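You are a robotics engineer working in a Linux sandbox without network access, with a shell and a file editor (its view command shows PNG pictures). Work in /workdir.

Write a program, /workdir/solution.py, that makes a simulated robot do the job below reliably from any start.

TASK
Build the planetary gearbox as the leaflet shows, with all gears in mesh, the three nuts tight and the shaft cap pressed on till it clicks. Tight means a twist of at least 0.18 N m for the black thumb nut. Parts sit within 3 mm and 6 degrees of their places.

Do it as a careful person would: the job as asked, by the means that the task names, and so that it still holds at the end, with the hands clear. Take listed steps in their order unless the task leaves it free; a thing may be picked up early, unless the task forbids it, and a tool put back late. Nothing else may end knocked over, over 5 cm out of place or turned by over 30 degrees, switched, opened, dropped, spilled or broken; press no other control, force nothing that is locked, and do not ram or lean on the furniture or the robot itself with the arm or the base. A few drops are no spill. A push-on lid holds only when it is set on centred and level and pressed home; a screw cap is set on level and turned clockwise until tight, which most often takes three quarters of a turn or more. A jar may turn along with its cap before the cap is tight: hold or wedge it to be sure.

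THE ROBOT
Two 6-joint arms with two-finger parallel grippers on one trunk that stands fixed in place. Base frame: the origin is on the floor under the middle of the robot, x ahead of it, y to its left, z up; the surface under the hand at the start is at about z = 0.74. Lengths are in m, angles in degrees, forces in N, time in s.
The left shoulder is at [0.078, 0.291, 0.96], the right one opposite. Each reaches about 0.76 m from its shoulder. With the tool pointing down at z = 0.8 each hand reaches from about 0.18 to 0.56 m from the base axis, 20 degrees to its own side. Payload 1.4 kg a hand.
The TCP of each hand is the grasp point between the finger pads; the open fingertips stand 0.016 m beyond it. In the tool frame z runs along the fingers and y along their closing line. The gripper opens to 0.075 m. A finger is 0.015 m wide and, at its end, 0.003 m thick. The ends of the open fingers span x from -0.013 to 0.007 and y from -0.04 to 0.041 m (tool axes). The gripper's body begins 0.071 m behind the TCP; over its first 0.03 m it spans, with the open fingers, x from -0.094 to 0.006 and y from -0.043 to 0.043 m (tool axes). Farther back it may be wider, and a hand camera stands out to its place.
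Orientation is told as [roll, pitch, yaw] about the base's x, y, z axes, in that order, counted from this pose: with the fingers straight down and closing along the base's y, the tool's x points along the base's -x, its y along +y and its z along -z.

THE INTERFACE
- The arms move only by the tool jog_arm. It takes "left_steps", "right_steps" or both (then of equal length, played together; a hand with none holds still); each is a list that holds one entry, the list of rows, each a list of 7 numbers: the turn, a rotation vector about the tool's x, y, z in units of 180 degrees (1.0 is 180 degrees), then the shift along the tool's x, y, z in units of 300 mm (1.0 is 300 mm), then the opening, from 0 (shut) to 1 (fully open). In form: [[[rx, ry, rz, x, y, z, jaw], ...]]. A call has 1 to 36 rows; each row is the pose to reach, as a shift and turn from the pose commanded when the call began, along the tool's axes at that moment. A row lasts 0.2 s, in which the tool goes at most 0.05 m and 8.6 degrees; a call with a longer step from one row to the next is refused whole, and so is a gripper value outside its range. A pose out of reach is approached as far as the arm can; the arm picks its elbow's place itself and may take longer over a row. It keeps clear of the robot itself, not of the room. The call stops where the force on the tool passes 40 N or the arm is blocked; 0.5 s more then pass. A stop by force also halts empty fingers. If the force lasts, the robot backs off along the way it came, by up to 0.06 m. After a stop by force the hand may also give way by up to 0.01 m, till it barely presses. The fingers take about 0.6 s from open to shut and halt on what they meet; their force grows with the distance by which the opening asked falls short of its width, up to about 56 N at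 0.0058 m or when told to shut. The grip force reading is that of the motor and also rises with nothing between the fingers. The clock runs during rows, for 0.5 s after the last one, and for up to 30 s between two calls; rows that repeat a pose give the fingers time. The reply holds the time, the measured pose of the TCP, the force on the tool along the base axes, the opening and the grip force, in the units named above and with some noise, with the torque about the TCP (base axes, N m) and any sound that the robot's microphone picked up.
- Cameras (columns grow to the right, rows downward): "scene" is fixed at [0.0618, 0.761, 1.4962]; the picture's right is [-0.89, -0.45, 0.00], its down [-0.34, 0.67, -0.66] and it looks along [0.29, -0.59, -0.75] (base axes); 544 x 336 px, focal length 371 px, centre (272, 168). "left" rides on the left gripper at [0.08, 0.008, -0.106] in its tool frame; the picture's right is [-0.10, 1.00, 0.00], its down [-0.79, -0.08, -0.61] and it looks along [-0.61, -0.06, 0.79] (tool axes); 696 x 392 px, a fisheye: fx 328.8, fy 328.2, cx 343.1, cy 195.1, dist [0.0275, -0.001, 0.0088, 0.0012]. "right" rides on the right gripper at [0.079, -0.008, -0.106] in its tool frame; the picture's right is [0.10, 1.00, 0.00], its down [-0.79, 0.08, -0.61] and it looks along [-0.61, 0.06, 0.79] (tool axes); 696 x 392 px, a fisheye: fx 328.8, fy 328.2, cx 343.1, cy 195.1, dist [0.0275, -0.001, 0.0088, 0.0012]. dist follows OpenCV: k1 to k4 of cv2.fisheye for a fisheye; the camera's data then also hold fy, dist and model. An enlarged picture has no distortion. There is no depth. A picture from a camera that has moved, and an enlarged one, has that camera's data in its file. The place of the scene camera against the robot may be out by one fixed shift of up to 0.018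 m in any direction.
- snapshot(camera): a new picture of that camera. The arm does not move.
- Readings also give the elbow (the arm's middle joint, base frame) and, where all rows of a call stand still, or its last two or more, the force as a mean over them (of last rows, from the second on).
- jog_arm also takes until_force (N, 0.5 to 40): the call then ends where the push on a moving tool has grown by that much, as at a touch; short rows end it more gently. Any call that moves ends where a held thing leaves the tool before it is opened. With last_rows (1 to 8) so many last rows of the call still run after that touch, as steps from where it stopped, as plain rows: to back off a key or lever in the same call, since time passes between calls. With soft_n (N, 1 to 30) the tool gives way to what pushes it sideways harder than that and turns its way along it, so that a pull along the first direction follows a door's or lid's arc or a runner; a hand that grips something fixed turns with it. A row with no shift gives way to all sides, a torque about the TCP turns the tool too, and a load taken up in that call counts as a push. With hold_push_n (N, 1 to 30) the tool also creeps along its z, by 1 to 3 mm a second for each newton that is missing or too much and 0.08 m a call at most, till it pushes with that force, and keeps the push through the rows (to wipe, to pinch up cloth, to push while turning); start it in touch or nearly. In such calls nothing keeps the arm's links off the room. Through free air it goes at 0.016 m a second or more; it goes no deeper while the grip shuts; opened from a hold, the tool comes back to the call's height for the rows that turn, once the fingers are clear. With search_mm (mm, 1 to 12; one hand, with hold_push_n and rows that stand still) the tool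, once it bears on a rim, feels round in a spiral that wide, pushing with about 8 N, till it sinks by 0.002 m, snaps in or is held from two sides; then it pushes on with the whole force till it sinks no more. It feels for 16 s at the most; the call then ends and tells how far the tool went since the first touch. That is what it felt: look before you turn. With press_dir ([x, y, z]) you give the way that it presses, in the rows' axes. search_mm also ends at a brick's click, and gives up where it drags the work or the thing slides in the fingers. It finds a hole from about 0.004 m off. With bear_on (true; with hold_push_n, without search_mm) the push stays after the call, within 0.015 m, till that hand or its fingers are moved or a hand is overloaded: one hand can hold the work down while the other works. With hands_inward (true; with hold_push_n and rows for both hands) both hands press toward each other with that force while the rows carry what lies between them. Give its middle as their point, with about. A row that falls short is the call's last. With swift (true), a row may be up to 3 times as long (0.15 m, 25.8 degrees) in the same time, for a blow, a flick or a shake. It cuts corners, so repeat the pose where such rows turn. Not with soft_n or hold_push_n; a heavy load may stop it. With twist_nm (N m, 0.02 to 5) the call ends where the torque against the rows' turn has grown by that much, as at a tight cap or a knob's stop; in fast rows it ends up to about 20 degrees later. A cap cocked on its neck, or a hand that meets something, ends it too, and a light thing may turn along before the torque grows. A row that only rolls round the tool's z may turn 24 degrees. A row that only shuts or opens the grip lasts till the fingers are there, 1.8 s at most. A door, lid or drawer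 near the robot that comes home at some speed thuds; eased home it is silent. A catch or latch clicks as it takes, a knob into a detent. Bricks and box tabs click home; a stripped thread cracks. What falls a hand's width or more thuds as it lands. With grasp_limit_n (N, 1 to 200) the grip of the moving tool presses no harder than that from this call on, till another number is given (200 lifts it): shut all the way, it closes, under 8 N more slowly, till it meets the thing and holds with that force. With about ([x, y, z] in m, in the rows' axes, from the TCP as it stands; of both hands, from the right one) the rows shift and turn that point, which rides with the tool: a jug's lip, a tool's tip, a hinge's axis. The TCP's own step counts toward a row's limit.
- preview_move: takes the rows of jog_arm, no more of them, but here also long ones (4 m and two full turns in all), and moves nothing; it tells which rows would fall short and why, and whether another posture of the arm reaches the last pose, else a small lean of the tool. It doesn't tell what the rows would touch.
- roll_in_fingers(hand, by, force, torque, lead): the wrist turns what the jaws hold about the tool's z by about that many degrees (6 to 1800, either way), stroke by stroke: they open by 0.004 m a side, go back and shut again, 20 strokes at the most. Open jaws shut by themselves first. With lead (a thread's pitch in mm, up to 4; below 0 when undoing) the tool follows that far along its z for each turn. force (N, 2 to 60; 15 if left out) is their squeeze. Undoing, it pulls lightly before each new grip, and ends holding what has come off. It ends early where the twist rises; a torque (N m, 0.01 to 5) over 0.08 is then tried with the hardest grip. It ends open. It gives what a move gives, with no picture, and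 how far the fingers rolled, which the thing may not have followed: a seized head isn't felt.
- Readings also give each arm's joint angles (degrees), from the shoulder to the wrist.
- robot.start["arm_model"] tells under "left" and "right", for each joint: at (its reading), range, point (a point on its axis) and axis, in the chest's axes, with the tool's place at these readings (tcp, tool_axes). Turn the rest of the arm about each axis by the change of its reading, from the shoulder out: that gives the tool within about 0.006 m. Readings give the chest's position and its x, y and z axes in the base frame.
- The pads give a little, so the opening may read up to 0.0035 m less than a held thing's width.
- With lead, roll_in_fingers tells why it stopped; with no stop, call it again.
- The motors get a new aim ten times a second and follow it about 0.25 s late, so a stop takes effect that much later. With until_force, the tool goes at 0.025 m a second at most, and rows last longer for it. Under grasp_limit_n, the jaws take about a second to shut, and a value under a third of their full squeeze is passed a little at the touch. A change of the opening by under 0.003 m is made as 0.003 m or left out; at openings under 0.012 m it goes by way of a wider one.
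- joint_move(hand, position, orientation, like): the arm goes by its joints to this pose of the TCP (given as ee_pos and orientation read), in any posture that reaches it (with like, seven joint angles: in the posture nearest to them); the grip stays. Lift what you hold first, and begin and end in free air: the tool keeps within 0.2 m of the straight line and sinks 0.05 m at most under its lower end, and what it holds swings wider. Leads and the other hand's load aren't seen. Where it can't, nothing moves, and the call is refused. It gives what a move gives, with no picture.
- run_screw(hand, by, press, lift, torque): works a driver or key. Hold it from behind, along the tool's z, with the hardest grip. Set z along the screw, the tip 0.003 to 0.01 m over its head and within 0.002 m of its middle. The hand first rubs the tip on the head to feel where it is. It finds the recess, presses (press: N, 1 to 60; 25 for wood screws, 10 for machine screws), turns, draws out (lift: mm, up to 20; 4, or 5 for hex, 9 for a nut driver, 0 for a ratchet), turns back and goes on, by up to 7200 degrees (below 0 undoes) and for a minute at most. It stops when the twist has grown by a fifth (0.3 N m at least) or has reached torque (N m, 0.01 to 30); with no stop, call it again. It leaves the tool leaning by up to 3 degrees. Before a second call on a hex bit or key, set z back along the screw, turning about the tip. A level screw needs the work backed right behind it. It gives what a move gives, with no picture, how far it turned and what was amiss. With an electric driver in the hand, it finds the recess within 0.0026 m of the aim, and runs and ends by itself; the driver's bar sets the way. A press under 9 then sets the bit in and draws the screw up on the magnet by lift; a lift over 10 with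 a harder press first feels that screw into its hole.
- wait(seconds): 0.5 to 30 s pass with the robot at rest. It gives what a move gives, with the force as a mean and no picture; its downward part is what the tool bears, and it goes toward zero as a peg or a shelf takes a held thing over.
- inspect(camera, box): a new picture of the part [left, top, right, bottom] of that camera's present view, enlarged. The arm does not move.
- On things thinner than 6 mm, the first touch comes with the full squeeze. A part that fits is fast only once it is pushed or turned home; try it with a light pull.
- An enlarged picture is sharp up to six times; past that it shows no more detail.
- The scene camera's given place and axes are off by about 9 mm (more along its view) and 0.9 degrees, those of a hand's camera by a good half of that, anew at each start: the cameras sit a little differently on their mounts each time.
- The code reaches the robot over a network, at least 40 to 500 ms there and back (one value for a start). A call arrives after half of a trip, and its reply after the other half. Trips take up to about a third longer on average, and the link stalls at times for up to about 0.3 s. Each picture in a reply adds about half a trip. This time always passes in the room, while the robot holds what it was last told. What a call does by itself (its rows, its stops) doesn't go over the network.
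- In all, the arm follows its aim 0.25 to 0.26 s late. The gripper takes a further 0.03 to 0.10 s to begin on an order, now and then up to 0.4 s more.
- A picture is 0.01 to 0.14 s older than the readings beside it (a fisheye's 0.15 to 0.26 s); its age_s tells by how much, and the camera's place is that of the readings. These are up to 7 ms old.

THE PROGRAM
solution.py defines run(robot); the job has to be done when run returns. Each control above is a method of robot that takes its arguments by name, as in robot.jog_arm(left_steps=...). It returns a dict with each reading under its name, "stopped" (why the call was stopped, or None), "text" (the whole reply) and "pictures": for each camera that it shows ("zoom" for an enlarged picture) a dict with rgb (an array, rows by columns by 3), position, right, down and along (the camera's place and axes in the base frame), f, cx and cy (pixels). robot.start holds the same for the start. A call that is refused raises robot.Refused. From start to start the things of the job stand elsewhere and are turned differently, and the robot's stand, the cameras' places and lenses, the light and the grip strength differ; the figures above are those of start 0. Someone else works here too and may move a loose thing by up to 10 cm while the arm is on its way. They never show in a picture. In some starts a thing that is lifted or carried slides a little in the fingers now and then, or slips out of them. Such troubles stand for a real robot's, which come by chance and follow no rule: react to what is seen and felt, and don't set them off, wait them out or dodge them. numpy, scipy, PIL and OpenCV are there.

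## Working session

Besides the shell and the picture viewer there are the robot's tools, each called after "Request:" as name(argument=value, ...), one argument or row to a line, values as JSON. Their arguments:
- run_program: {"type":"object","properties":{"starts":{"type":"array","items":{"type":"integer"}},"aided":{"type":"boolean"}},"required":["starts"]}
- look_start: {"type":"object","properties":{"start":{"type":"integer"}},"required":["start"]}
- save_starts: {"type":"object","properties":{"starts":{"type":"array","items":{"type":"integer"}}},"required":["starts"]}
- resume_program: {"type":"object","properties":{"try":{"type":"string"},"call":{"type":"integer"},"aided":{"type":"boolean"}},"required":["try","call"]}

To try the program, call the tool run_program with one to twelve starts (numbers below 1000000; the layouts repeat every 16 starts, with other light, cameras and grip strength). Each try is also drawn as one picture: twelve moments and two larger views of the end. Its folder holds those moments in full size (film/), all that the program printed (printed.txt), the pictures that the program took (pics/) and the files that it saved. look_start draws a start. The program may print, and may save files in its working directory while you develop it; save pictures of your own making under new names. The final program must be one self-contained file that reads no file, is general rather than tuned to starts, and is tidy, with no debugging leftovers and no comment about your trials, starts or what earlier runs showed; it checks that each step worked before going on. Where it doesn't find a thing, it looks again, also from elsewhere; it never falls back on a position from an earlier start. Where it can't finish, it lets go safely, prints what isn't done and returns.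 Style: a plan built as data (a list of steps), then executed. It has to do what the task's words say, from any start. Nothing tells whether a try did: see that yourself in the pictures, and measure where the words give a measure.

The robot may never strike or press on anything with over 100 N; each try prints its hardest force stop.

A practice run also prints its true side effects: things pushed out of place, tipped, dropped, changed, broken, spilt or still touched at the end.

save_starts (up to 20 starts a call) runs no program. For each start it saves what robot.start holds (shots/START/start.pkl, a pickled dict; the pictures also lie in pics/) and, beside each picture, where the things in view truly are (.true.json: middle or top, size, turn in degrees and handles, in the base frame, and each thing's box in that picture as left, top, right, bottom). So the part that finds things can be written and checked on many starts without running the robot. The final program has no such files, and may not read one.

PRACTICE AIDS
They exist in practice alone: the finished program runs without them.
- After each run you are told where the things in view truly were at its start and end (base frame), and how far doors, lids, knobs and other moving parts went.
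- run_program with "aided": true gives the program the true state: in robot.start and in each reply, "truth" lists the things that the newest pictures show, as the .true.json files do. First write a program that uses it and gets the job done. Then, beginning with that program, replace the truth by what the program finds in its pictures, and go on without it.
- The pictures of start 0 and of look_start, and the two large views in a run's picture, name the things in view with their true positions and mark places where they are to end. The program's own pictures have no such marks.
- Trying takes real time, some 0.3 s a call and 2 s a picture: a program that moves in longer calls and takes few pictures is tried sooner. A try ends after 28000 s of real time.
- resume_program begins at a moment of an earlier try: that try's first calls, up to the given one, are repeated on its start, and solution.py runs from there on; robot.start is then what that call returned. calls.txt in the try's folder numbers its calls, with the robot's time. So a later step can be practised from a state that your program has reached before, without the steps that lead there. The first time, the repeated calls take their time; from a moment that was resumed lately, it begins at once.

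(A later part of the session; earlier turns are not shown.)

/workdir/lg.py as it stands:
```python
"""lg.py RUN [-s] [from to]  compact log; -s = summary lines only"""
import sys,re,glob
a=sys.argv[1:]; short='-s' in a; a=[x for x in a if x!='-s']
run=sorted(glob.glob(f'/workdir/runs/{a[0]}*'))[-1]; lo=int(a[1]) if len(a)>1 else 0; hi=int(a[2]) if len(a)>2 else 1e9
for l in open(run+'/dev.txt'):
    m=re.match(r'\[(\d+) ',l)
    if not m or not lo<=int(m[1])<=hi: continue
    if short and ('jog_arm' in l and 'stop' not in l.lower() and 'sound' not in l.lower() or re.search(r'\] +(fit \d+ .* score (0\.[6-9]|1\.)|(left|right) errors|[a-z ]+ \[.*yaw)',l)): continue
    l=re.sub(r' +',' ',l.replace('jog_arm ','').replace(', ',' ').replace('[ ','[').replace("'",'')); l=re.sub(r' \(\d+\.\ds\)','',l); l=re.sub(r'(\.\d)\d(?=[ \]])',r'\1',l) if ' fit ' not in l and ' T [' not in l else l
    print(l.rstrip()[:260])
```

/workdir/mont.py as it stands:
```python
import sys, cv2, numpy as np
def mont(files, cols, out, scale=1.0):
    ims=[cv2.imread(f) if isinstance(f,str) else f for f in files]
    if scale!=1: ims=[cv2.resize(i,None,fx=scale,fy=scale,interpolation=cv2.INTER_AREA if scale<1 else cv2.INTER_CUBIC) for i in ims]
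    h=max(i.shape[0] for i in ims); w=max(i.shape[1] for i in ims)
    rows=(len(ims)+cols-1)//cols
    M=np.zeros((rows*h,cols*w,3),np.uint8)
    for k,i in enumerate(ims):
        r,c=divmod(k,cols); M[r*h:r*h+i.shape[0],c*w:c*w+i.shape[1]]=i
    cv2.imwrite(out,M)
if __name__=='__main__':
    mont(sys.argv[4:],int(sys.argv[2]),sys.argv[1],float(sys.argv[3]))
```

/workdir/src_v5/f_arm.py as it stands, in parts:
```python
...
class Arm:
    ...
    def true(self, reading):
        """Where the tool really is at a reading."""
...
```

View /workdir/v/m.png

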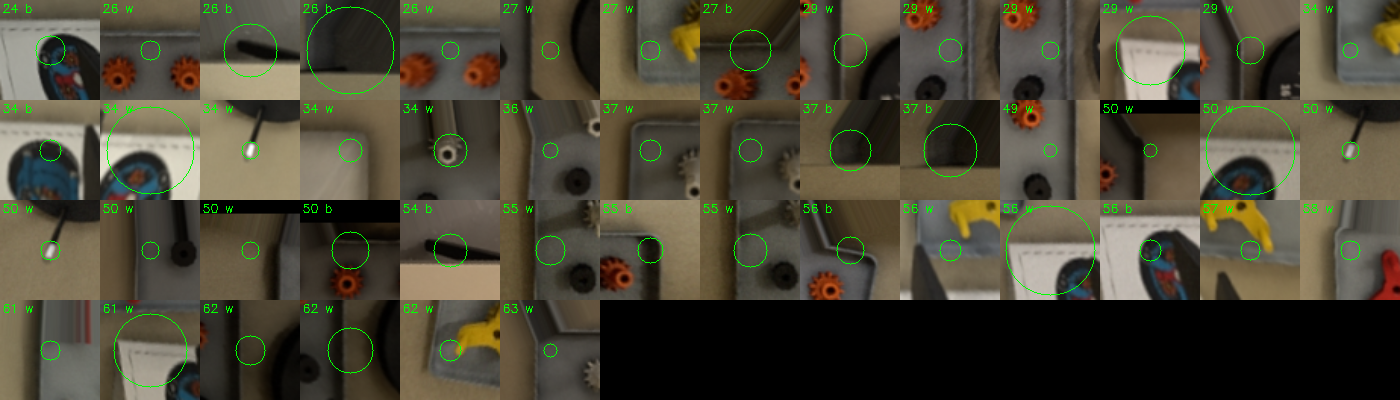

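```bash
cd /workdir && cat t29.py; python - <<'E'
import json,numpy as np
for lay in range(16):
    seen={}
    for cam in ('scene','left','right'):
        for t in json.load(open(f'/workdir/shots/{lay}/pics/000_{cam}.true.json'))['things']:
            c=np.array(t.get('centre',t.get('top',(0,0,0))))*1000; seen[(t['name'],*np.round(c[:2]/20))]=c
    far=sorted(((min(np.hypot(c[0]-60,c[1]-s) for s in (300,-300)),k[0],c) for k,c in seen.items()),key=lambda e:-e[0])[:4]
    print(lay,[(int(d),n[:12],int(c[0]),int(c[1])) for d,n,c in far])
E
grep -E "^\[[0-9]+ [0-9]+s\]   cap " runs/03[35]*/dev.txt | awk '!s[substr($0,1,16)]++' | cut -c1-80
```

```text
from t16 import *
shop=restore(sorted(glob.glob('runs/035_start54/state_24*'))[1])
cap=shop.loose('cap')[0]; print(cap.at()[:3,3], [t.at()[:3,3] for t in shop.trays], len(shop.snags))
room=Room(shop.things())
for arm in shop.arms:
    for g in grips_of('cap',TAKES[0]):
        tool=cap.at()@g.hold; e=arm.ease(tool)
        if e>2 and abs(wrap(angles_of(tool)[0]-arm.bearing(tool[:3,3])))<25:
            print(arm.side,g.tilt,'yaw %.0f'%angles_of(tool)[0],'ease %.1f'%e,'head %.1f'%headroom(tool,g.opening,room.points,2.0),'low %.1f'%(TABLE-lowest_point(tool,g.opening)),'ease up %.1f'%arm.ease(shifted(tool,UP*(SAFE-tool[2,3]))))
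0 [(540, 'crank handle', 551, -74), (488, 'ring gear', 509, 492), (466, 'gearbox brid', 512, -185), (451, 'yellow plane', 511, 327)]
1 [(486, 'crank handle', 515, -128), (445, 'gearbox base', 427, 47), (431, 'ring gear', 470, 433), (403, 'yellow plane', 462, 268)]
2 [(441, 'crank handle', 440, -76), (411, 'ring gear', 425, 491), (368, 'yellow plane', 428, 326), (357, 'gearbox brid', 412, -235)]
3 [(506, 'crank handle', 489, -30), (467, 'ring gear', 467, 530), (418, 'gearbox brid', 462, -185), (414, 'yellow plane', 469, 365)]
4 [(526, 'crank handle', 543, -90), (490, 'gearbox base', 511, 107), (466, 'ring gear', 499, 457), (440, 'yellow plane', 500, 292)]
5 [(590, 'crank handle', 591, -41), (552, 'ring gear', 566, 523), (538, 'gearbox base', 580, 160), (505, 'gearbox brid', 554, -192)]
6 [(582, 'crank handle', 605, -93), (563, 'ring gear', 594, 480), (514, 'yellow plane', 574, 316), (506, 'gearbox brid', 562, -235)]
7 [(576, 'crank handle', 558, -10), (539, 'ring gear', 523, 577), (473, 'gearbox brid', 505, -139), (453, 'yellow plane', 499, 414)]
8 [(466, 'crank handle', 517, -207), (424, 'ring gear', 470, 411), (420, 'yellow plane', 477, 246), (387, 'gearbox base', 365, 61)]
9 [(506, 'gearbox base', 469, 1), (458, 'crank handle', 502, -179), (427, 'ring gear', 480, 378), (413, 'yellow plane', 464, 214)]
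10 [(568, 'crank handle', 602, -129), (534, 'gearbox base', 529, 43), (519, 'yellow plane', 576, 244), (518, 'ring gear', 567, 409)]
11 [(468, 'crank handle', 495, -127), (439, 'ring gear', 471, 456), (433, 'gearbox base', 416, 53), (414, 'yellow plane', 474, 291)]
12 [(655, 'crank handle', 703, -173), (434, 'ring gear', 468, 450), (419, 'yellow plane', 479, 285), (389, 'gearbox brid', 446, -247)]
13 [(526, 'crank handle', 546, -98), (480, 'ring gear', 509, 472), (456, 'gearbox brid', 512, -235), (449, 'yellow plane', 509, 307)]
14 [(487, 'crank handle', 494, -78), (439, 'ring gear', 472, 453), (403, 'gearbox brid', 458, -234), (392, 'gearbox base', 396, 97)]
15 [(565, 'crank handle', 547, 13), (522, 'ring gear', 520, 547), (481, 'gearbox brid', 512, -135), (471, 'yellow plane', 524, 382)]
runs/033_start23/dev.txt:[71 135s]   cap [ 618.91 -120.84  742.15] yaw -13.7 [4.
runs/033_start24/dev.txt:[107 184s]   cap [ 501.4  -267.95  742.54] yaw 9.0 [4.0
runs/033_start25/dev.txt:[80 162s]   cap [ 616.67 -310.87  741.41] yaw -12.3 [4.
runs/033_start26/dev.txt:[92 167s]   cap [ 675.69 -283.02  742.45] yaw 19.0 [4.4
runs/033_start27/dev.txt:[86 157s]   cap [ 621.67 -262.97  740.98] yaw 7.5 [4.39
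runs/033_start28/dev.txt:[81 142s]   cap [ 503.28 -200.05  741.57] yaw 0.8 [3.67
runs/033_start29/dev.txt:[94 155s]   cap [ 649.59 -237.72  742.39] yaw 18.4 [4.5
runs/033_start34/dev.txt:[106 209s]   cap [499.56 -52.82 742.47] yaw 35.8 [4.34 
runs/033_start36/dev.txt:[74 149s]   cap [ 684.15 -236.71  742.54] yaw -19.6 [4.
runs/033_start37/dev.txt:[90 150s]   cap [ 625.51 -103.53  743.24] yaw -22.1 [4.
runs/035_start48/dev.txt:[77 138s]   cap [584.53  48.37 742.34] yaw 0.7 [4.53 4.
runs/035_start49/dev.txt:[91 156s]   cap [ 521.19 -229.14  742.1 ] yaw 4.0 [3.71
runs/035_start50/dev.txt:[120 210s]   cap [500.82 -52.95 742.31] yaw -19.6 [4.59
runs/035_start51/dev.txt:[82 146s]   cap [ 562.32 -191.03  741.46] yaw 0.7 [3.69
runs/035_start54/dev.txt:[107 210s]   cap [658.68   2.61 742.5 ] yaw 4.7 [4.28 4
runs/035_start55/dev.txt:[106 182s]   cap [ 621.45 -121.07  742.24] yaw 13.0 [4.
runs/035_start56/dev.txt:[101 178s]   cap [ 501.69 -270.72  743.06] yaw -11.1 [3
runs/035_start57/dev.txt:[89 164s]   cap [ 613.64 -305.41  741.93] yaw -2.7 [4.2
runs/035_start58/dev.txt:[110 190s]   cap [ 679.49 -282.41  741.97] yaw 2.8 [4.4
runs/035_start61/dev.txt:[113 184s]   cap [ 648.28 -238.34  741.92] yaw -4.1 [4.
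runs/035_start62/dev.txt:[102 220s]   cap [ 502.83 -182.58  742.68] yaw -4.1 [3.
runs/035_start63/dev.txt:[82 143s]   cap [ 654.19 -131.62  741.59] yaw -3.8 [4.4
```

```bash
cd /workdir && cat runs/035_start55/printed.txt | head; python lg.py 035_start55 163 215 | grep -vE ' crept| lag |colour|errors' | cut -c1-230
```

```text
174 the red carrier on the shaft : the red carrier isn't seen in the hand
203 the lower ring gear : the ring has slipped from the fingers
steps done 26 of 26 cpu 506
[163 312s] left 1 [422.9 221.8 786.8] [-0.6 -8.9 -14.5] F [-2.6 1.1 0.5] T [-0.06 -0.03 0.02] gap 24.6 0.2
[164 315s] left 11 [422.4 223.1 888.7] [-0.6 -8.6 -14.4] F [1.1 0.0 -1.2] T [-0.04 0.01 0.0] gap 24.6 0.0
[165 315s] fit 108 l base score 0.84 n 601 d [1.18 0.6 0.21 0.02 -0.12 0.13] at [363.86 211.61 740.02] yaw 13.7
[165 315s] fit 109 l spacer score 0.80 n 205 d [0.47 1.67 2.64 -0.15 0.09 0.05] at [421.93 226.68 756.39] yaw 73.7
[165 315s] sits spacer [0.2 0.3 -0.0 -0.0 0.0 0. ]
[165 315s] STEP 5 the red carrier on the shaft
[165 315s] WAY (left 20 32) cost 2.6 None
[166 320s] left 13 [313.5 438.4 813.3] [-0.3 -19.3 2.9] F [0.2 -0.8 1.1] T [0.0 0.01 0.05] gap 31.5 0.0
[167 320s] fit 110 l red carrier score 0.80 n 673 d [-0.25 -0.84 -0.1 -0.2 -0.02 0.06] at [332.86 438.16 743.06] yaw -59.4
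[168 324s] left 10 {until_force: 30} [311.4 435.5 761.1] [-0.6 -19.4 3.0] F [-0.6 -1.4 1.4] T [0.02 0.04 0.02] gap 31.5 0.1
[169 325s] left 1 [312.1 435. 761.3] [-0.5 -19.5 2.9] F [-1.6 -0.8 1.0] T [-0.01 -0.01 0.04] gap 15.8 53.7
[170 328s] left 12 [312. 433.8 879.2] [-0.6 -19.4 2.9] F [0.7 0.3 -0.7] T [-0.01 -0.03 0.01] gap 15.8 54.1
[171 331s] left 14 [340.9 200.7 885.1] [-1.5 -19.8 16.1] F [0.0 -1.4 8.3] T [0.04 -0.06 0.0] gap 15.8 54.3
[172 331s] fit 111 l base score 0.76 n 1352 d [-0.62 1.82 -0.84 0.23 0.19 0.27] at [362.15 212.76 739.04] yaw 14.0
[172 331s] fit 112 l red carrier score 0.42 n 213 d [2.45 2. 1.93 -0.34 0. -2.59] at [365.49 209.36 869.06] yaw -49.2
[172 331s] fit 113 l red carrier score 0.55 n 200 d [6.43 3.07 3.33 2.87 -3.57 -6.79] at [368.99 207.21 870.5 ] yaw -53.4
[172 331s] miss [6.9 1.2 15.6 2.9 -4.2 -7.2]
[173 335s] left 8 [335.7 197.7 874.4] [0.8 -15.0 22.6] F [-3.7 -1.5 10.4] T [0.06 -0.18 0.0] gap 15.8 54.0
[174 335s] fit 114 l base score 0.73 n 1365 d [0.6 1.11 -0.58 0.12 0.04 0.06] at [363.39 212.73 739.25] yaw 13.9
[174 335s] fit 115 l red carrier score 0.49 n 202 d [0.15 -0.38 -0.57 0.81 0.11 -0.16] at [361.52 207.35 856.75] yaw -46.4
[174 335s] fit 116 l red carrier score 0.54 n 245 d [-3.78 -5.5 -1.55 -4.14 3.6 1.37] at [355.09 206.64 855.79] yaw -44.9
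[174 335s] TROUBLE Trouble("the red carrier isnt seen in the hand")
[174 335s] STEP 5 the red carrier on the shaft 1
[175 338s] left 3 [335.2 198.4 877.4] [0.7 -14.9 22.6] F [0.3 -1.2 -1.6] T [-0.03 0.02 -0.01] gap 15.8 54.2
[176 341s] left 14 [307.1 434.2 878.4] [1.9 -15.6 9.2] F [-0.3 -0.3 1.2] T [0.01 0.04 0.02] gap 15.8 54.1
[177 343s] left 7 [307.6 435.6 774.7] [1.9 -15.6 9.2] F [0.0 0.0 0.5] T [0.02 0.06 -0.02] gap 15.8 54.2
[178 345s] left 7 {until_force: 20} [306.1 435.6 762.8] [1.8 -15.3 9.3] F [-4.3 -2.5 14.6] T [-0.01 -0.28 -0.01] gap 15.8 54.7
[179 347s] left 1 [306.2 435.8 763.1] [1.8 -15.3 9.3] F [0.1 -0.6 1.6] T [0.01 0.02 0.01] gap 24.8 0.1
[180 350s] left 13 [306.3 433.9 888.3] [1.8 -15.3 9.3] F [0.4 -0.3 -1.0] T [0.01 -0.06 -0.01] gap 24.8 0.0
[181 353s] left 12 [383.8 194.2 897.4] [0.3 10.4 -13.9] F [-3.7 1.5 -1.2] T [0.03 -0.04 -0.02] gap 24.8 0.0
[182 353s] fit 117 l base score 0.80 n 1699 d [-0.86 0.14 -0.21 0.04 0.11 -0. ] at [362.44 211.82 739.63] yaw 13.9
[182 353s] WAY (left 20 32) cost 2.6 None
[183 358s] left 13 [311. 436.2 811.2] [-0.4 -19.1 2.9] F [-0.2 0.4 2.1] T [0.01 0.07 -0.01] gap 31.7 0.1
[184 358s] fit 118 l red carrier score 0.80 n 735 d [-8.15 -4.71 0.29 -0.23 0.02 7.24] at [325.51 443.05 743.44] yaw -52.2
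[185 362s] left 10 {until_force: 30} [304.7 435.6 761.8] [-0.8 -19.3 10.3] F [-0.9 -1.0 0.8] T [-0.05 0.01 -0.01] gap 31.7 0.0
[186 363s] left 1 [305. 435.7 761.7] [-0.6 -19.5 10.2] F [1.5 1.0 0.3] T [-0.04 0.0 -0.02] gap 15.8 54.2
[187 366s] left 12 [305.7 434.2 880.1] [-0.5 -19.6 10.2] F [-0.9 -0.7 -1.8] T [-0.01 -0.02 -0.05] gap 15.8 54.1
[188 370s] left 14 [341.1 201.8 881. ] [-1.4 -19.4 16.5] F [-0.6 -0.2 1.8] T [-0.01 0.02 0.0] gap 15.8 54.2
[189 370s] fit 119 l base score 0.77 n 1361 d [-0.01 0.68 -0.15 0.12 0.06 0.12] at [365.99 210.36 739.65] yaw 13.7
[189 370s] fit 120 l red carrier score 0.81 n 277 d [0.04 0.39 -0.02 0.37 -0.11 0.55] at [365.48 209.57 862.36] yaw -45.9
[189 370s] miss [-0.4 -0.6 7.4 0.1 -0.2 0.3]
[190 373s] left 6 [340.8 201.9 873.9] [-0.9 -18.9 15.9] F [-1.2 -0.1 0.8] T [0.02 0.01 0.0] gap 15.8 53.3
[191 373s] fit 121 l base score 0.77 n 1385 d [-0.25 -0.38 -0.06 0.05 0.04 -0.03] at [365.88 209.4 739.76] yaw 13.7
[191 373s] fit 122 l red carrier score 0.80 n 275 d [-0.02 -0.02 0.02 0.03 -0.02 -0.01] at [365.22 209.87 855.19] yaw -46.3
[191 373s] miss [-0.9 -0.2 0.2 -0.0 0.3 -0.0]
[192 376s] left 9 {until_force: 28} [341.7 200.7 861.5] [-1.0 -18.9 15.9] F [0.6 0.3 0.9] T [-0.01 0.03 0.0] gap 15.8 54.5
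[192 376s] lower 88.0 [0.7 -0.5 0.6 -0.0 0.2 -0.1]
[193 376s] fit 123 l base score 0.77 n 1372 d [-0.26 -0.48 -0.06 0.06 0.02 -0.11] at [365.74 209.08 739.78] yaw 13.6
[193 376s] fit 124 l red carrier score 0.78 n 277 d [-0.15 -0.31 0.19 0.06 -0.02 -0.14] at [366.1 208.96 842.78] yaw -46.5
[193 376s] entered [0.3 0.1 0.8 0.0 0.1 -0.1]
[194 381s] left 17 {until_force: 28} [341.2 200.1 786.7] [-1.0 -18.9 15.9] F [-0.7 0.4 2.4] T [-0.01 0.05 0.0] gap 15.8 53.9
[194 381s] lower 13.191122368677137 [0.1 -0.4 0.8 0.0 0.2 -0.1]
[195 382s] left 1 [341.1 200.1 785.9] [-1.0 -18.9 15.9] F [0.3 0.0 1.2] T [-0.01 0.01 -0.04] gap 24.8 0.1
[196 385s] left 11 [342.1 201.7 889.1] [-1.0 -18.9 16.0] F [-0.6 -0.5 -1.9] T [-0.03 -0.04 -0.02] gap 24.8 0.1
[197 385s] fit 125 l base score 0.74 n 1471 d [0.21 0.11 0.04 0.01 -0.01 -0.07] at [365.93 209.45 739.87] yaw 13.6
[197 385s] fit 126 l red carrier score 0.80 n 740 d [-0.14 -0.07 0.22 0.01 0.02 0.04] at [365.6 209.41 754.06] yaw -46.4
[197 385s] sits red carrier [-0.0 0.0 0. 0. 0.0 -0. ]
[197 385s] STEP 6 the lower ring gear
[197 385s] WAY (left 10 21) cost 0.3 None
[198 392s] left 16 [317.7 602.8 814.6] [0.8 -10.6 84.4] F [0.0 0.5 1.6] T [0.0 0.0 -0.03] gap 20.8 0.2
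[200 392s] fit 127 l ring score 0.75 n 927 d [0.77 0.42 0.27 0.11 0.03 -0.13] at [368.64 595.85 743.95] yaw -37.9
[201 396s] left 9 {until_force: 30} [318. 603.2 776.6] [0.4 -10.6 84.8] F [-0.9 0.3 1.3] T [-0.02 0.04 0.01] gap 20.8 0.1
[202 397s] left 1 [317.6 603.4 776.6] [0.5 -10.7 84.8] F [-0.7 0.0 2.7] T [-0.05 -0.01 -0.02] gap 5.7 53.8
[203 399s] left 12 [317.9 602.4 822.5] [0.5 -10.7 84.8] F [-0.7 -0.6 -2.5] T [0.05 -0.03 -0.01] gap 0.0 41.3 stopped in row 5 (left hand): the held thing left the tool; the commanded pose is now the measured one
[203 399s] TROUBLE Trouble(the ring has slipped from the fingers)
[203 399s] STEP 6 the lower ring gear 1
[204 400s] left 1 [318. 602.3 822. ] [0.6 -10.7 84.8] F [-2.4 -2.3 0.6] T [0.01 -0.02 -0.03] gap 8.0 0.1
[205 402s] left 8 [318.7 601.5 890.7] [0.6 -10.6 84.8] F [0.4 -0.5 -1.1] T [0.04 -0.01 0.03] gap 8.0 0.0
[206 407s] left 19 [381.3 193. 896. ] [-0.1 10.7 -14.0] F [-4.7 1.1 -0.2] T [0.01 -0.02 0.05] gap 8.0 0.0
[207 407s] fit 128 l base score 0.80 n 1685 d [-0.13 0.27 -0.22 0.03 0.07 0.01] at [365.55 209.66 739.62] yaw 13.6
[208 411s] left 14 [297.5 567.9 957.5] [0.6 -9.1 15.7] F [1.4 1.5 -0.3] T [-0.01 -0.01 0.05] gap 8.0 0.1
[210 411s] fit 129 l ring score 0.81 n 1043 d [-3.87 0.25 1.21 0.07 -0.11 2.57] at [369.17 596.9 743.71] yaw -35.2
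[210 411s] fit 130 l ring score 0.81 n 1043 d [-0. -0. 1.21 0.06 -0.11 -0. ] at [369.17 596.9 743.71] yaw -35.2
[210 411s] WAY (left 10 21) cost 0.3 None
[211 420s] left 14 [337.2 554.3 815. ] [-0.5 -9.1 -32.6] F [-3.4 -1.9 -0.2] T [0.02 -0.03 -0.01] gap 21.0 0.0
[212 420s] fit 131 l ring score 0.82 n 1005 d [0.27 -0.83 0.57 0.03 0.03 -0.03] at [368.91 596.08 743.88] yaw -35.2
[213 424s] left 9 {until_force: 30} [336.1 555. 776.3] [-0.5 -9.1 -32.5] F [0.0 -0.1 1.1] T [-0.01 0.01 -0.04] gap 21.0 0.2
[214 424s] left 1 [336.1 555.1 776.2] [-0.5 -9.0 -32.5] F [1.4 -0.5 2.2] T [-0.05 0.04 0.03] gap 5.7 54.0
[215 428s] left 12 [335.2 553.4 893. ] [-0.8 -8.9 -32.3] F [-0.2 -0.2 -1.7] T [0.0 0.02 0.03] gap 5.7 54.1
```

```bash
cd /workdir && grep -h "out of reach" runs/03[35]*/dev.txt | cut -c1-50,150-460 | head -8; grep -c "out of reach" runs/03[35]*/dev.txt | grep -v ':0'; for r in runs/03[35]*; do grep -h " : " $r/printed.txt | sed "s|^|${r#runs/} |"; done | cut -c1-130
```

```text
[467 1092s]    jog_arm left 22  [234.8 -81.1 905.6approached as far as the arm can: row 9 (row 9: joint 4 at its end (1 is at the shoulder); short by 0.002 m and 7.0 degrees)
[635 1670s]    jog_arm right 7  [317.1 -48.7 850.5h, approached as far as the arm can: row 3 (row 3: the arm would meet the robot's body; short by 0.014 m and 0.0 degrees)
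[636 1672s]    jog_arm right 8 {'until_force': 20} hand out of reach, approached as far as the arm can: row 2 (row 2: the arm would meet the robot's body; short by 0.004 m and 0.0 degrees)
[224 516s]    jog_arm right 13  [299.3  33.  893.3ach, approached as far as the arm can: row 3 (row 3: joint 6 at its end (1 is at the shoulder); short by 0.001 m and 4.0 degrees)
[227 518s]    jog_arm right 11  [298.5  32.7 893. , approached as far as the arm can: row 1 (row 1: joint 6 at its end (1 is at the shoulder); short by 0.002 m and 4.0 degrees)
[230 521s]    jog_arm right 11  [297.4  33.6 893.9each, approached as far as the arm can: row 1 (row 1: joint 6 at its end (1 is at the shoulder); short by 0.002 m and 5.0 degrees)
[233 524s]    jog_arm right 11  [296.7  34.3 893.8 approached as far as the arm can: row 1 (row 1: joint 6 at its end (1 is at the shoulder); short by 0.003 m and 4.0 degrees)
[239 532s]    jog_arm right 11  [294.5  32.6 884.6ach, approached as far as the arm can: row 1 (row 1: joint 6 at its end (1 is at the shoulder); short by 0.004 m and 4.0 degrees)
runs/033_start34/dev.txt:1
runs/033_start36/dev.txt:2
runs/035_start49/dev.txt:39
runs/035_start51/dev.txt:1
033_start23 139 the red carrier on the shaft : the red carrier isn't seen where it was
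033_start23 259 a lower planet : the gearbox isn't seen where it was
033_start24 255 a lower planet : the planet isn't seen where it was
033_start24 717 the crank : the crank doesn't slide on
033_start24 759 the cap on the shaft : the cap doesn't sit in its seat
033_start25 180 a lower planet : the fingers met something beside the planet
033_start25 186 a lower planet : the fingers met something beside the planet
033_start25 192 a lower planet : the fingers met something beside the planet
033_start25 198 a lower planet : the fingers met something beside the planet
033_start25 203 a lower planet : the planet doesn't lie as it did
033_start25 209 a lower planet : the fingers met something beside the planet
033_start25 215 a lower planet : the fingers met something beside the planet
033_start25 222 a lower planet : the fingers met something beside the planet
033_start26 676 the cap on the shaft : the cap doesn't sit in its seat
033_start26 725 the cap on the shaft : the cap doesn't sit in its seat
033_start26 819 the cap on the shaft : a cap isn't to be found
033_start26 910 the cap on the shaft : a cap isn't to be found
033_start26 1003 the cap on the shaft : a cap isn't to be found
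033_start26 1091 the cap on the shaft : a cap isn't to be found
033_start26 1184 the cap on the shaft : a cap isn't to be found
033_start26 1275 the cap on the shaft : a cap isn't to be found
033_start27 305 an upper planet : the planet isn't seen where it was
033_start29 625 tightening a nut : the gearbox isn't seen where it was
033_start29 642 tightening a nut : the gearbox isn't seen where it was
033_start34 294 a lower planet : a planet isn't to be found
033_start34 388 a lower planet : a planet isn't to be found
033_start34 476 a lower planet : the planet isn't seen where it was
033_start34 966 the crank : the crank doesn't slide on
033_start37 174 the lower ring gear : the ring doesn't lie as it did
033_start37 636 the crank : the grip on the crank missed
033_start37 642 the crank : the crank doesn't lie as it did
033_start37 649 the crank : the grip on the crank missed
033_start37 655 the crank : the crank doesn't lie as it did
035_start49 211 a lower planet : the planet doesn't sit in its seat
035_start49 359 a lower planet : the planet doesn't slide on
035_start50 397 a lower planet : the planet isn't seen where it was
035_start51 163 the lower ring gear : the ring isn't seen where it was
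035_start54 301 the yellow carrier : the yellow carrier isn't seen where it was
035_start54 767 the cap on the shaft : there is no way to bring the cap to its seat
035_start54 771 the cap on the shaft : there is no way to bring the cap to its seat
035_start54 775 the cap on the shaft : there is no way to bring the cap to its seat
035_start54 780 the cap on the shaft : there is no way to bring the cap to its seat
035_start54 784 the cap on the shaft : there is no way to bring the cap to its seat
035_start54 788 the cap on the shaft : there is no way to bring the cap to its seat
035_start54 792 the cap on the shaft : there is no way to bring the cap to its seat
035_start54 796 the cap on the shaft : there is no way to bring the cap to its seat
035_start55 174 the red carrier on the shaft : the red carrier isn't seen in the hand
035_start55 203 the lower ring gear : the ring has slipped from the fingers
035_start57 196 a lower planet : the planet doesn't lie as it did
035_start61 216 a lower planet : the grip on the planet missed
035_start61 351 an upper planet : the planet isn't seen where it was
035_start61 737 tightening a nut : the gearbox isn't seen where it was
035_start63 382 tightening a nut : the gearbox isn't seen where it was
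035_start63 387 tightening a nut : the gearbox isn't seen where it was
035_start63 392 tightening a nut : the gearbox isn't seen where it was
035_start63 397 tightening a nut : the gearbox isn't seen where it was
035_start63 402 tightening a nut : the gearbox isn't seen where it was
035_start63 407 tightening a nut : the gearbox isn't seen where it was
035_start63 412 tightening a nut : the gearbox isn't seen where it was
035_start63 417 tightening a nut : the gearbox isn't seen where it was
```

```bash
cd /workdir && ls runs/035_start55/fits | grep -E "^01(1[2356]|20)"; python mont.py v/m.png 3 0.6 runs/035_start55/fits/011[236]* runs/035_start55/fits/0120* runs/035_start55/fits/0118*
```

```text
0112_c172_red_carrier_0.42.jpg
0113_c172_red_carrier_0.55.jpg
0115_c174_red_carrier_0.49.jpg
0116_c174_red_carrier_0.54.jpg
0120_c189_red_carrier_0.81.jpg
```

View /workdir/v/m.png

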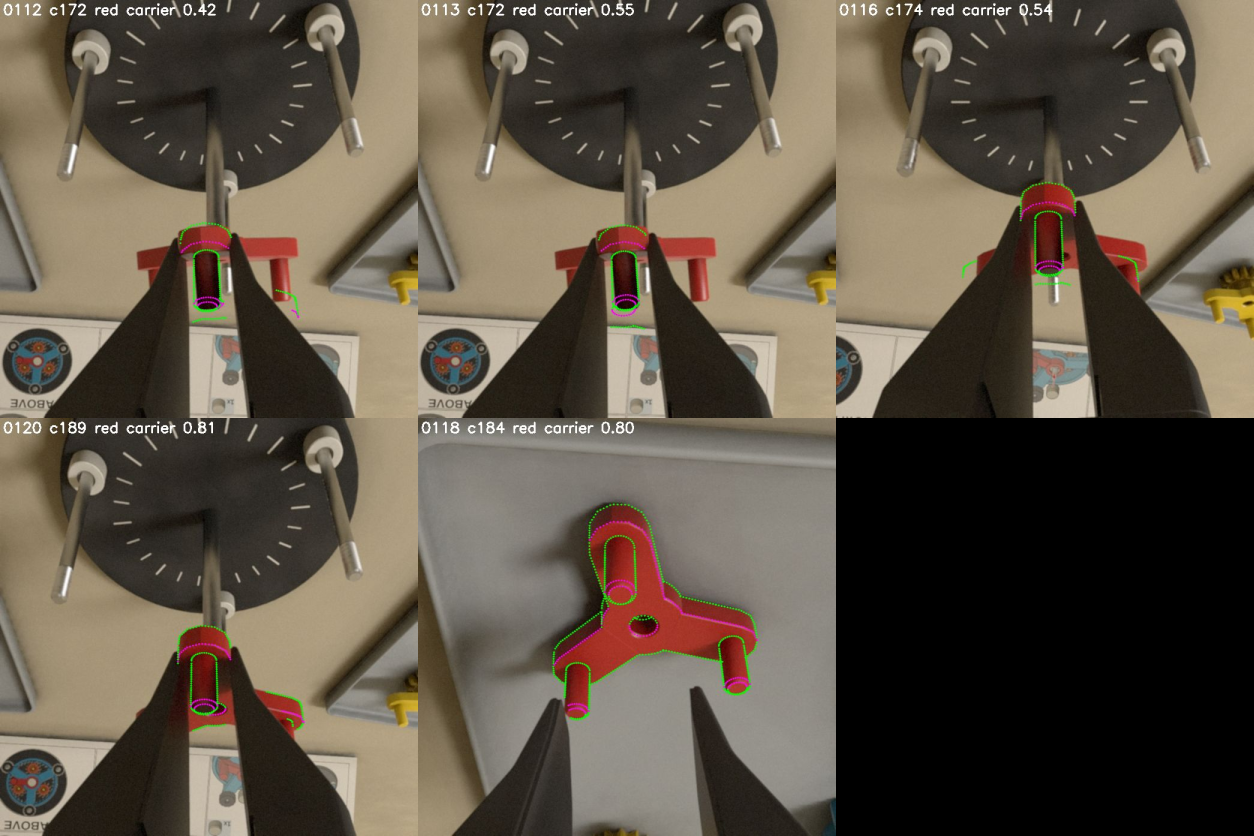

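```bash
cd /workdir && grep -h "out of reach" runs/035_start51/dev.txt runs/033_start34/dev.txt runs/033_start36/dev.txt | cut -c1-520; python lg.py 035_start49 196 232 | grep -vE ' crept|colour|errors' | cut -c1-300
```

```text
[162 343s]    jog_arm left 22  [476.1 536.2 907.1] [-3.0, -5.5, 52.1] F [-7.3, -4.8, -3.4] T [0.38, -0.62, 0.01] gap 21.0 0.0 left hand out of reach, approached as far as the arm can: row 8 (row 8: joint 4 at its end (1 is at the shoulder); short by 0.002 m and 3.0 degrees)
[467 1092s]    jog_arm left 22  [234.8 -81.1 905.6] [-2.8, 6.6, -44.5] F [2.2, -3.8, 0.4] T [-0.15, -0.04, 0.0] gap 31.0 0.1 left hand out of reach, approached as far as the arm can: row 9 (row 9: joint 4 at its end (1 is at the shoulder); short by 0.002 m and 7.0 degrees)
[635 1670s]    jog_arm right 7  [317.1 -48.7 850.5] [2.3, -46.4, -1.6] F [0.8, 3.8, -0.5] T [-0.02, 0.01, -0.03] gap 17.5 57.6 right hand out of reach, approached as far as the arm can: row 3 (row 3: the arm would meet the robot's body; short by 0.014 m and 0.0 degrees)
[636 1672s]    jog_arm right 8 {'until_force': 20} [316.9 -48.9 850.3] [2.2, -46.3, -1.5] F [0.4, 1.3, 0.2] T [0.01, 0.03, -0.03] gap 17.5 57.1 right hand out of reach, approached as far as the arm can: row 2 (row 2: the arm would meet the robot's body; short by 0.004 m and 0.0 degrees)
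[196 422s] fit 138 r base score 0.75 n 1477 d [-0.51 0.23 0.06 -0. -0.03 0. ] at [324.75 47.92 739.26] yaw -13.7
[196 422s] fit 139 r red carrier score 0.79 n 476 d [-0. 0.14 0.08 -0.03 0.05 0.02] at [324.78 47.51 753.19] yaw 59.5
[196 422s] fit 140 r planet score 0.63 n 384 d [-0.15 0.35 -0.15 0.14 0.15 0.04] at [295.77 47.54 796.28] yaw -100.3
[196 422s] fit 141 r planet score 0.62 n 384 d [-0.25 0.49 -0.17 0.43 0.54 0.15] at [295.93 47.61 796.27] yaw -100.2
[196 422s] miss [0.1 0.4 0.3 0.2 0.3 0.1]
[197 422s] fit 142 r base score 0.74 n 1480 d [0.02 0.05 0.06 -0. -0.02 -0.02] at [324.98 47.78 739.26] yaw -13.8
[197 422s] fit 143 r red carrier score 0.79 n 478 d [-0.01 0.06 0.1 -0.02 0.03 0.02] at [324.82 47.54 753.21] yaw 59.5
[197 422s] fit 144 r planet score 0.62 n 383 d [-0.14 0.38 -0.19 0.11 0.08 0.03] at [295.79 47.53 796.23] yaw -100.3
[197 422s] fit 145 r planet score 0.61 n 384 d [-0.25 0.56 -0.22 0.42 0.46 0.11] at [295.98 47.61 796.2 ] yaw -100.2
[197 422s] miss [0.2 0.4 10.2 0.2 0.3 0.1]
[198 427s] right 6 [293.2 35.2 813.8] [-5.0 -25.0 8.4] F [0.7 -0.3 1.4] T [-0.01 0.01 0.01] gap 14.4 57.1
[198 427s] lag [-0.7 0.0 0.3] [-0.3 0.0 0.2 ]
[199 427s] fit 146 r base score 0.75 n 1440 d [-0.86 0.26 -0.16 -0. -0.01 0.12] at [324.18 48.24 739.05] yaw -13.7
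[199 427s] fit 147 r red carrier score 0.82 n 281 d [-0. -0.06 -0.09 -0.03 0. 0.24] at [324.62 47.68 753.01] yaw 59.7
[199 427s] fit 148 r planet score 0.63 n 369 d [-0.06 0.24 -0.12 0.1 0.09 -0.05] at [295.1 47.49 785.51] yaw -100.3
[199 427s] fit 149 r planet score 0.62 n 368 d [-0.05 0.2 -0.04 0.37 0.3 -0.09] at [295.06 47.49 785.59] yaw -100.4
[199 427s] miss [0.3 0.2 -0.4 0.1 -0.3 -0.1]
[200 431s] right 9 {until_force: 28} [291.4 36.3 801.4] [-4.5 -24.7 8.3] F [2.1 1.8 4.9] T [-0.16 0.66 -0.09] gap 14.4 56.9
[200 431s] lag [-1.9 0.7 2.0] [0.0 0.3 -0.0]
[200 431s] lower 10.0 [-0.4 -2.3 0.9 -0.3 -0.0 -0. ]
[201 431s] fit 150 r base score 0.76 n 1324 d [-0.27 -0.07 -0.41 -0.06 -0.04 0.05] at [324.34 47.97 738.77] yaw -13.7
[201 431s] fit 151 r red carrier score 0.85 n 219 d [0.13 -0.19 0.04 -0.06 -0.04 -0.4 ] at [324.7 47.79 753.11] yaw 59.4
[201 431s] fit 152 r planet score 0.71 n 151 d [-0.16 0.5 -0.24 0.21 0.17 -0.01] at [293.22 48.93 773.21] yaw -100.2
[201 431s] entered [-0.4 -1.9 0.3 -0.2 0.1 0.3]
[202 433s] right 3 {until_force: 28} [291.3 36.4 801.3] [-4.5 -24.7 8.3] F [1.5 1.9 4.9] T [-0.14 0.64 -0.05] gap 14.4 57.1
[202 433s] lower 7.340475237508391 [-0.3 -2.2 3.6 -0.1 0.1 0.3]
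[203 440s] right 33 {until_force: 28} [292.3 33.8 801.2] [-4.8 -24.5 9.0] F [-1.7 -4.0 4.5] T [0.1 0.39 0.05] gap 14.4 56.2
[203 440s] lag [-1.0 -2. 3.5] [-0.1 0.3 0.9]
[203 440s] lower 7.340475237508391 [2.1 -0.8 3.5 -0.2 -0.2 0.9]
[204 441s] right 1 [292.1 33.9 801. ] [-5.0 -24.4 9.2] F [-0.4 -3.8 4.8] T [0.12 0.44 0.1] gap 24.3 0.1
[205 444s] right 10 [291. 31.3 891.9] [-4.9 -24.6 9.5] F [1.2 -0.4 -2.3] T [0.01 0.02 0.01] gap 24.3 0.1
[205 444s] lag [-1.3 -1.4 1.5] [0.1 -0.1 0.3]
[206 444s] fit 153 r base score 0.74 n 1493 d [0.09 0.35 0.48 0.16 -0.03 0.07] at [324.71 48.37 739.63] yaw -13.6
[206 444s] fit 154 r red carrier score 0.75 n 536 d [0.08 -0.3 0.34 -0.03 0.07 4.11] at [324.8 47.58 753.41] yaw 63.6
[206 444s] fit 155 r planet score 0.32 n 333 d [-0.13 1.18 -0.28 -0.19 -0.05 -0.14] at [296. 45.79 762.82] yaw -96.6
[206 444s] fit 156 r planet score 0.81 n 412 d [0.19 0.3 8.32 -4.56 -2. -3.22] at [295.11 45.56 771.42] yaw -99.6
[206 444s] sits planet [0.2 0.0 8.6 -4.4 -2.1 0. ]
[207 451s] right 21 [297.9 21.3 927.4] [2.8 1.9 117.7] F [-2.9 -3.1 -0.9] T [0.03 0.03 0.01] gap 24.3 0.1
[207 451s] lag [-0.6 0.8 1.3 ] [0.1 -0.0 -0.0]
[209 451s] fit 157 r base score 0.76 n 1926 d [0.38 0.2 0.15 -0.04 -0.03 -0.06] at [324.96 48.01 739.32] yaw -13.6
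[209 451s] fit 158 r red carrier score 0.71 n 592 d [-0.01 -0.46 0.42 0.16 0. 0.35] at [325.22 47.46 753.49] yaw 63.8
[209 451s] fit 159 r planet score 0.28 n 573 d [-0.08 -0.14 -1.14 -0. 0.11 -3.29] at [295.02 45.76 761.89] yaw -99.4
[209 451s] fit 160 r planet score 0.73 n 617 d [-0.35 -0.56 6.9 -5.48 -1.95 -3.67] at [294.65 46.06 769.94] yaw -99.7
[209 451s] sits planet [-0.0 -0.3 7.7 -5.3 -2.1 0. ]
[210 459s] right 22 [283.2 42.8 925.9] [-3.1 1.8 -1.9] F [1.5 3.1 1.3] T [0.01 0.0 0.03] gap 24.3 0.0
[210 459s] lag [-0.1 -1.5 0.3] [0.0 -0.1 0.4]
[211 459s] fit 161 r base score 0.76 n 1794 d [1.02 -0.05 0.11 0.07 -0.08 -0.17] at [325.65 47.68 739.31] yaw -13.8
[211 459s] fit 162 r red carrier score 0.75 n 596 d [0.05 -0.16 0.19 0.09 0.04 -0.22] at [325.39 47.48 753.16] yaw 63.5
[211 459s] fit 163 r planet score 0.33 n 518 d [-0.31 1.05 -0.96 -0.2 -0.04 -5.38] at [296.51 45.87 762.08] yaw -101.8
[211 459s] fit 164 r planet score 0.71 n 560 d [0.25 0.19 7.56 -5.31 -2.35 -3.36] at [295.62 45.39 770.6 ] yaw -99.7
[211 459s] sits planet [0.2 0.0 8.0 -5.1 -2.4 0. ]
[211 459s] TROUBLE Trouble("the planet doesnt sit in its seat")
[211 459s] STEP 7 a lower planet 1
[212 464s] right 11 [316.5 31.5 900.4] [-0.7 -1.4 54.0] F [-2.2 -1.9 -1.8] T [-0.03 -0.03 -0.02] gap 24.3 0.0
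[212 464s] lag [0.8 0.0 0.2] [-0.2 -0.2 -0.2]
[213 464s] fit 165 r base score 0.83 n 1894 d [-0.36 0.66 -0.06 0.06 0.13 -0.02] at [324.71 48.56 739.14] yaw -13.7
[214 467s] right 5 [310.7 25.2 905. ] [-0.5 -1.4 54.2] F [3.0 4.1 0.8] T [-0.02 0.01 -0.01] gap 24.3 0.0
[214 467s] lag [0.0 0.0 0.3] [-0.1 -0.1 -0.0]
[215 467s] fit 166 r red carrier score 0.78 n 464 d [-0.02 0.76 0.18 0.08 -0.02 0.19] at [324.7 47.98 753.15] yaw 63.7
[215 467s] WAY (right 10 31) cost 5.6 None
[216 500s] right 12 [298.3 36.7 836.4] [-1.1 -1.1 22.3] F [-0.4 0.1 1.9] T [-0.01 0.02 0.02] gap 30.4 0.0
[216 500s] lag [-0.4 2.0 1.7] [0.4 0.2 0.3]
[217 500s] fit 167 r planet score 0.74 n 475 d [0.13 -0.42 0.02 -0.3 0.06 0.04] at [294.94 45.54 771.13] yaw -99.7
[218 503s] right 8 {until_force: 30} [297.8 34.4 805.5] [-1.5 -0.9 21.7] F [0.4 0.1 1.7] T [-0.02 0.04 -0.04] gap 30.4 0.1
[218 503s] lag [-0.6 -0.3 1.7] [-0.0 0.0 -0.2]
[219 504s] right 1 [297.8 32.2 805.2] [-2.1 -0.7 21.7] F [0.0 -0.5 1.7] T [-0.05 -0.04 -0.01] gap 14.8 57.4
[220 507s] right 10 [298.6 30.3 894.8] [-2.2 -0.8 21.7] F [-1.0 -2.0 0.3] T [-0.02 -0.03 0.01] gap 14.8 56.8
[220 507s] lag [0.5 -0.6 -1. ] [-0.0 -0.1 -0. ]
[221 513s] right 25 [301.2 33.7 894.4] [2.8 -10.8 162.3] F [1.2 0.9 0.1] T [-0.03 0.01 0.03] gap 14.8 57.2
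[221 513s] lag [-0.4 -0.3 0.4] [-0.1 0.0 -0.1]
[223 513s] fit 168 r base score 0.87 n 1358 d [-0.11 0.37 -0.17 0.09 0.11 0.1 ] at [324.76 48.38 739.03] yaw -13.6
[223 513s] fit 169 r red carrier score 0.71 n 663 d [0.19 0.13 0.11 0.06 -0.05 7.69] at [325.27 47.94 753.09] yaw 71.4
[223 513s] fit 170 r planet score 0.72 n 386 d [0.53 -1.42 -0.02 0.18 0.74 -7.1 ] at [298.67 43.89 861.94] yaw 34.3
[223 513s] miss [ 3.1 -0.3 65.8 -0.0 0.6 -14.6 ]
[224 516s] right 13 [299.3 33. 893.3] [2.3 -11.3 172.8] F [-2.8 -4.2 -1.4] T [0.01 -0.01 0.04] gap 14.8 56.8 right hand out of reach approached as far as the arm can: row 3 (row 3: joint 6 at its end (1 is at the shoulder); short by 0.001 m and 4.0 degrees)
[224 516s] lag [-0.9 0.7 65.4] [-0.5 0.0 -4.1]
[226 516s] fit 171 r base score 0.87 n 1344 d [-0.43 -0.03 -0.13 0.05 0.07 -0.07] at [324.35 48.05 739.05] yaw -13.7
[226 516s] fit 172 r red carrier score 0.73 n 665 d [0.14 0.09 0.16 0.04 -0.05 0.34] at [325.04 47.87 753.15] yaw 71.5
[226 516s] fit 173 r planet score 0.72 n 388 d [0.13 -0.12 0.22 0.23 0.21 -0.45] at [297.53 43.07 861.13] yaw 44.6
[226 516s] miss [2.1 -0.2 65.0 0.1 0.4 -4.7]
[227 518s] right 11 [298.5 32.7 893. ] [1.9 -11.0 173.0] F [4.3 6.0 0.1] T [0.01 0.05 -0.01] gap 14.8 56.7 right hand out of reach approached as far as the arm can: row 1 (row 1: joint 6 at its end (1 is at the shoulder); short by 0.002 m and 4.0 degrees)
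[227 518s] lag [-1.1 0.5 65.4] [-0.2 -0.1 -4.6]
[229 518s] fit 174 r base score 0.86 n 1348 d [-0.74 0.22 0.01 0.06 0.05 0.1 ] at [323.99 48.35 739.19] yaw -13.6
[229 518s] fit 175 r red carrier score 0.73 n 663 d [0.12 0.1 0.15 0.02 -0.04 0.09] at [324.73 47.97 753.15] yaw 71.6
[229 518s] fit 176 r planet score 0.73 n 388 d [0.04 -0.03 0.08 0.14 0.14 -0.24] at [296.83 42.23 860.73] yaw 44.6
[229 518s] miss [1.1 -0.5 64.6 0.1 0.2 -4.8]
[230 521s] right 11 [297.4 33.6 893.9] [2.2 -11.0 173.3] F [-0.5 -1.7 -2.0] T [0.05 -0.01 -0.01] gap 14.8 57.1 right hand out of reach approached as far as the arm can: row 1 (row 1: joint 6 at its end (1 is at the shoulder); short by 0.002 m and 5.0 degrees)
[230 521s] lag [-1.5 1.2 66.4] [-0.5 -0.0 -4.5]
[232 521s] fit 177 r base score 0.86 n 1356 d [-0.33 -0.01 -0.23 -0.01 0.04 0.04] at [324.05 48.11 738.95] yaw -13.6
[232 521s] fit 178 r red carrier score 0.71 n 654 d [0.08 0.04 0.1 0.02 -0.02 -0.01] at [324.66 48.01 753.1 ] yaw 71.6
[232 521s] fit 179 r planet score 0.73 n 388 d [0. 0.01 -0.02 0.11 0.12 -0.15] at [295.96 43.89 861.9 ] yaw 44.9
[232 521s] miss [1.9 1.1 65.9 -0.0 0.3 -4.5]
```

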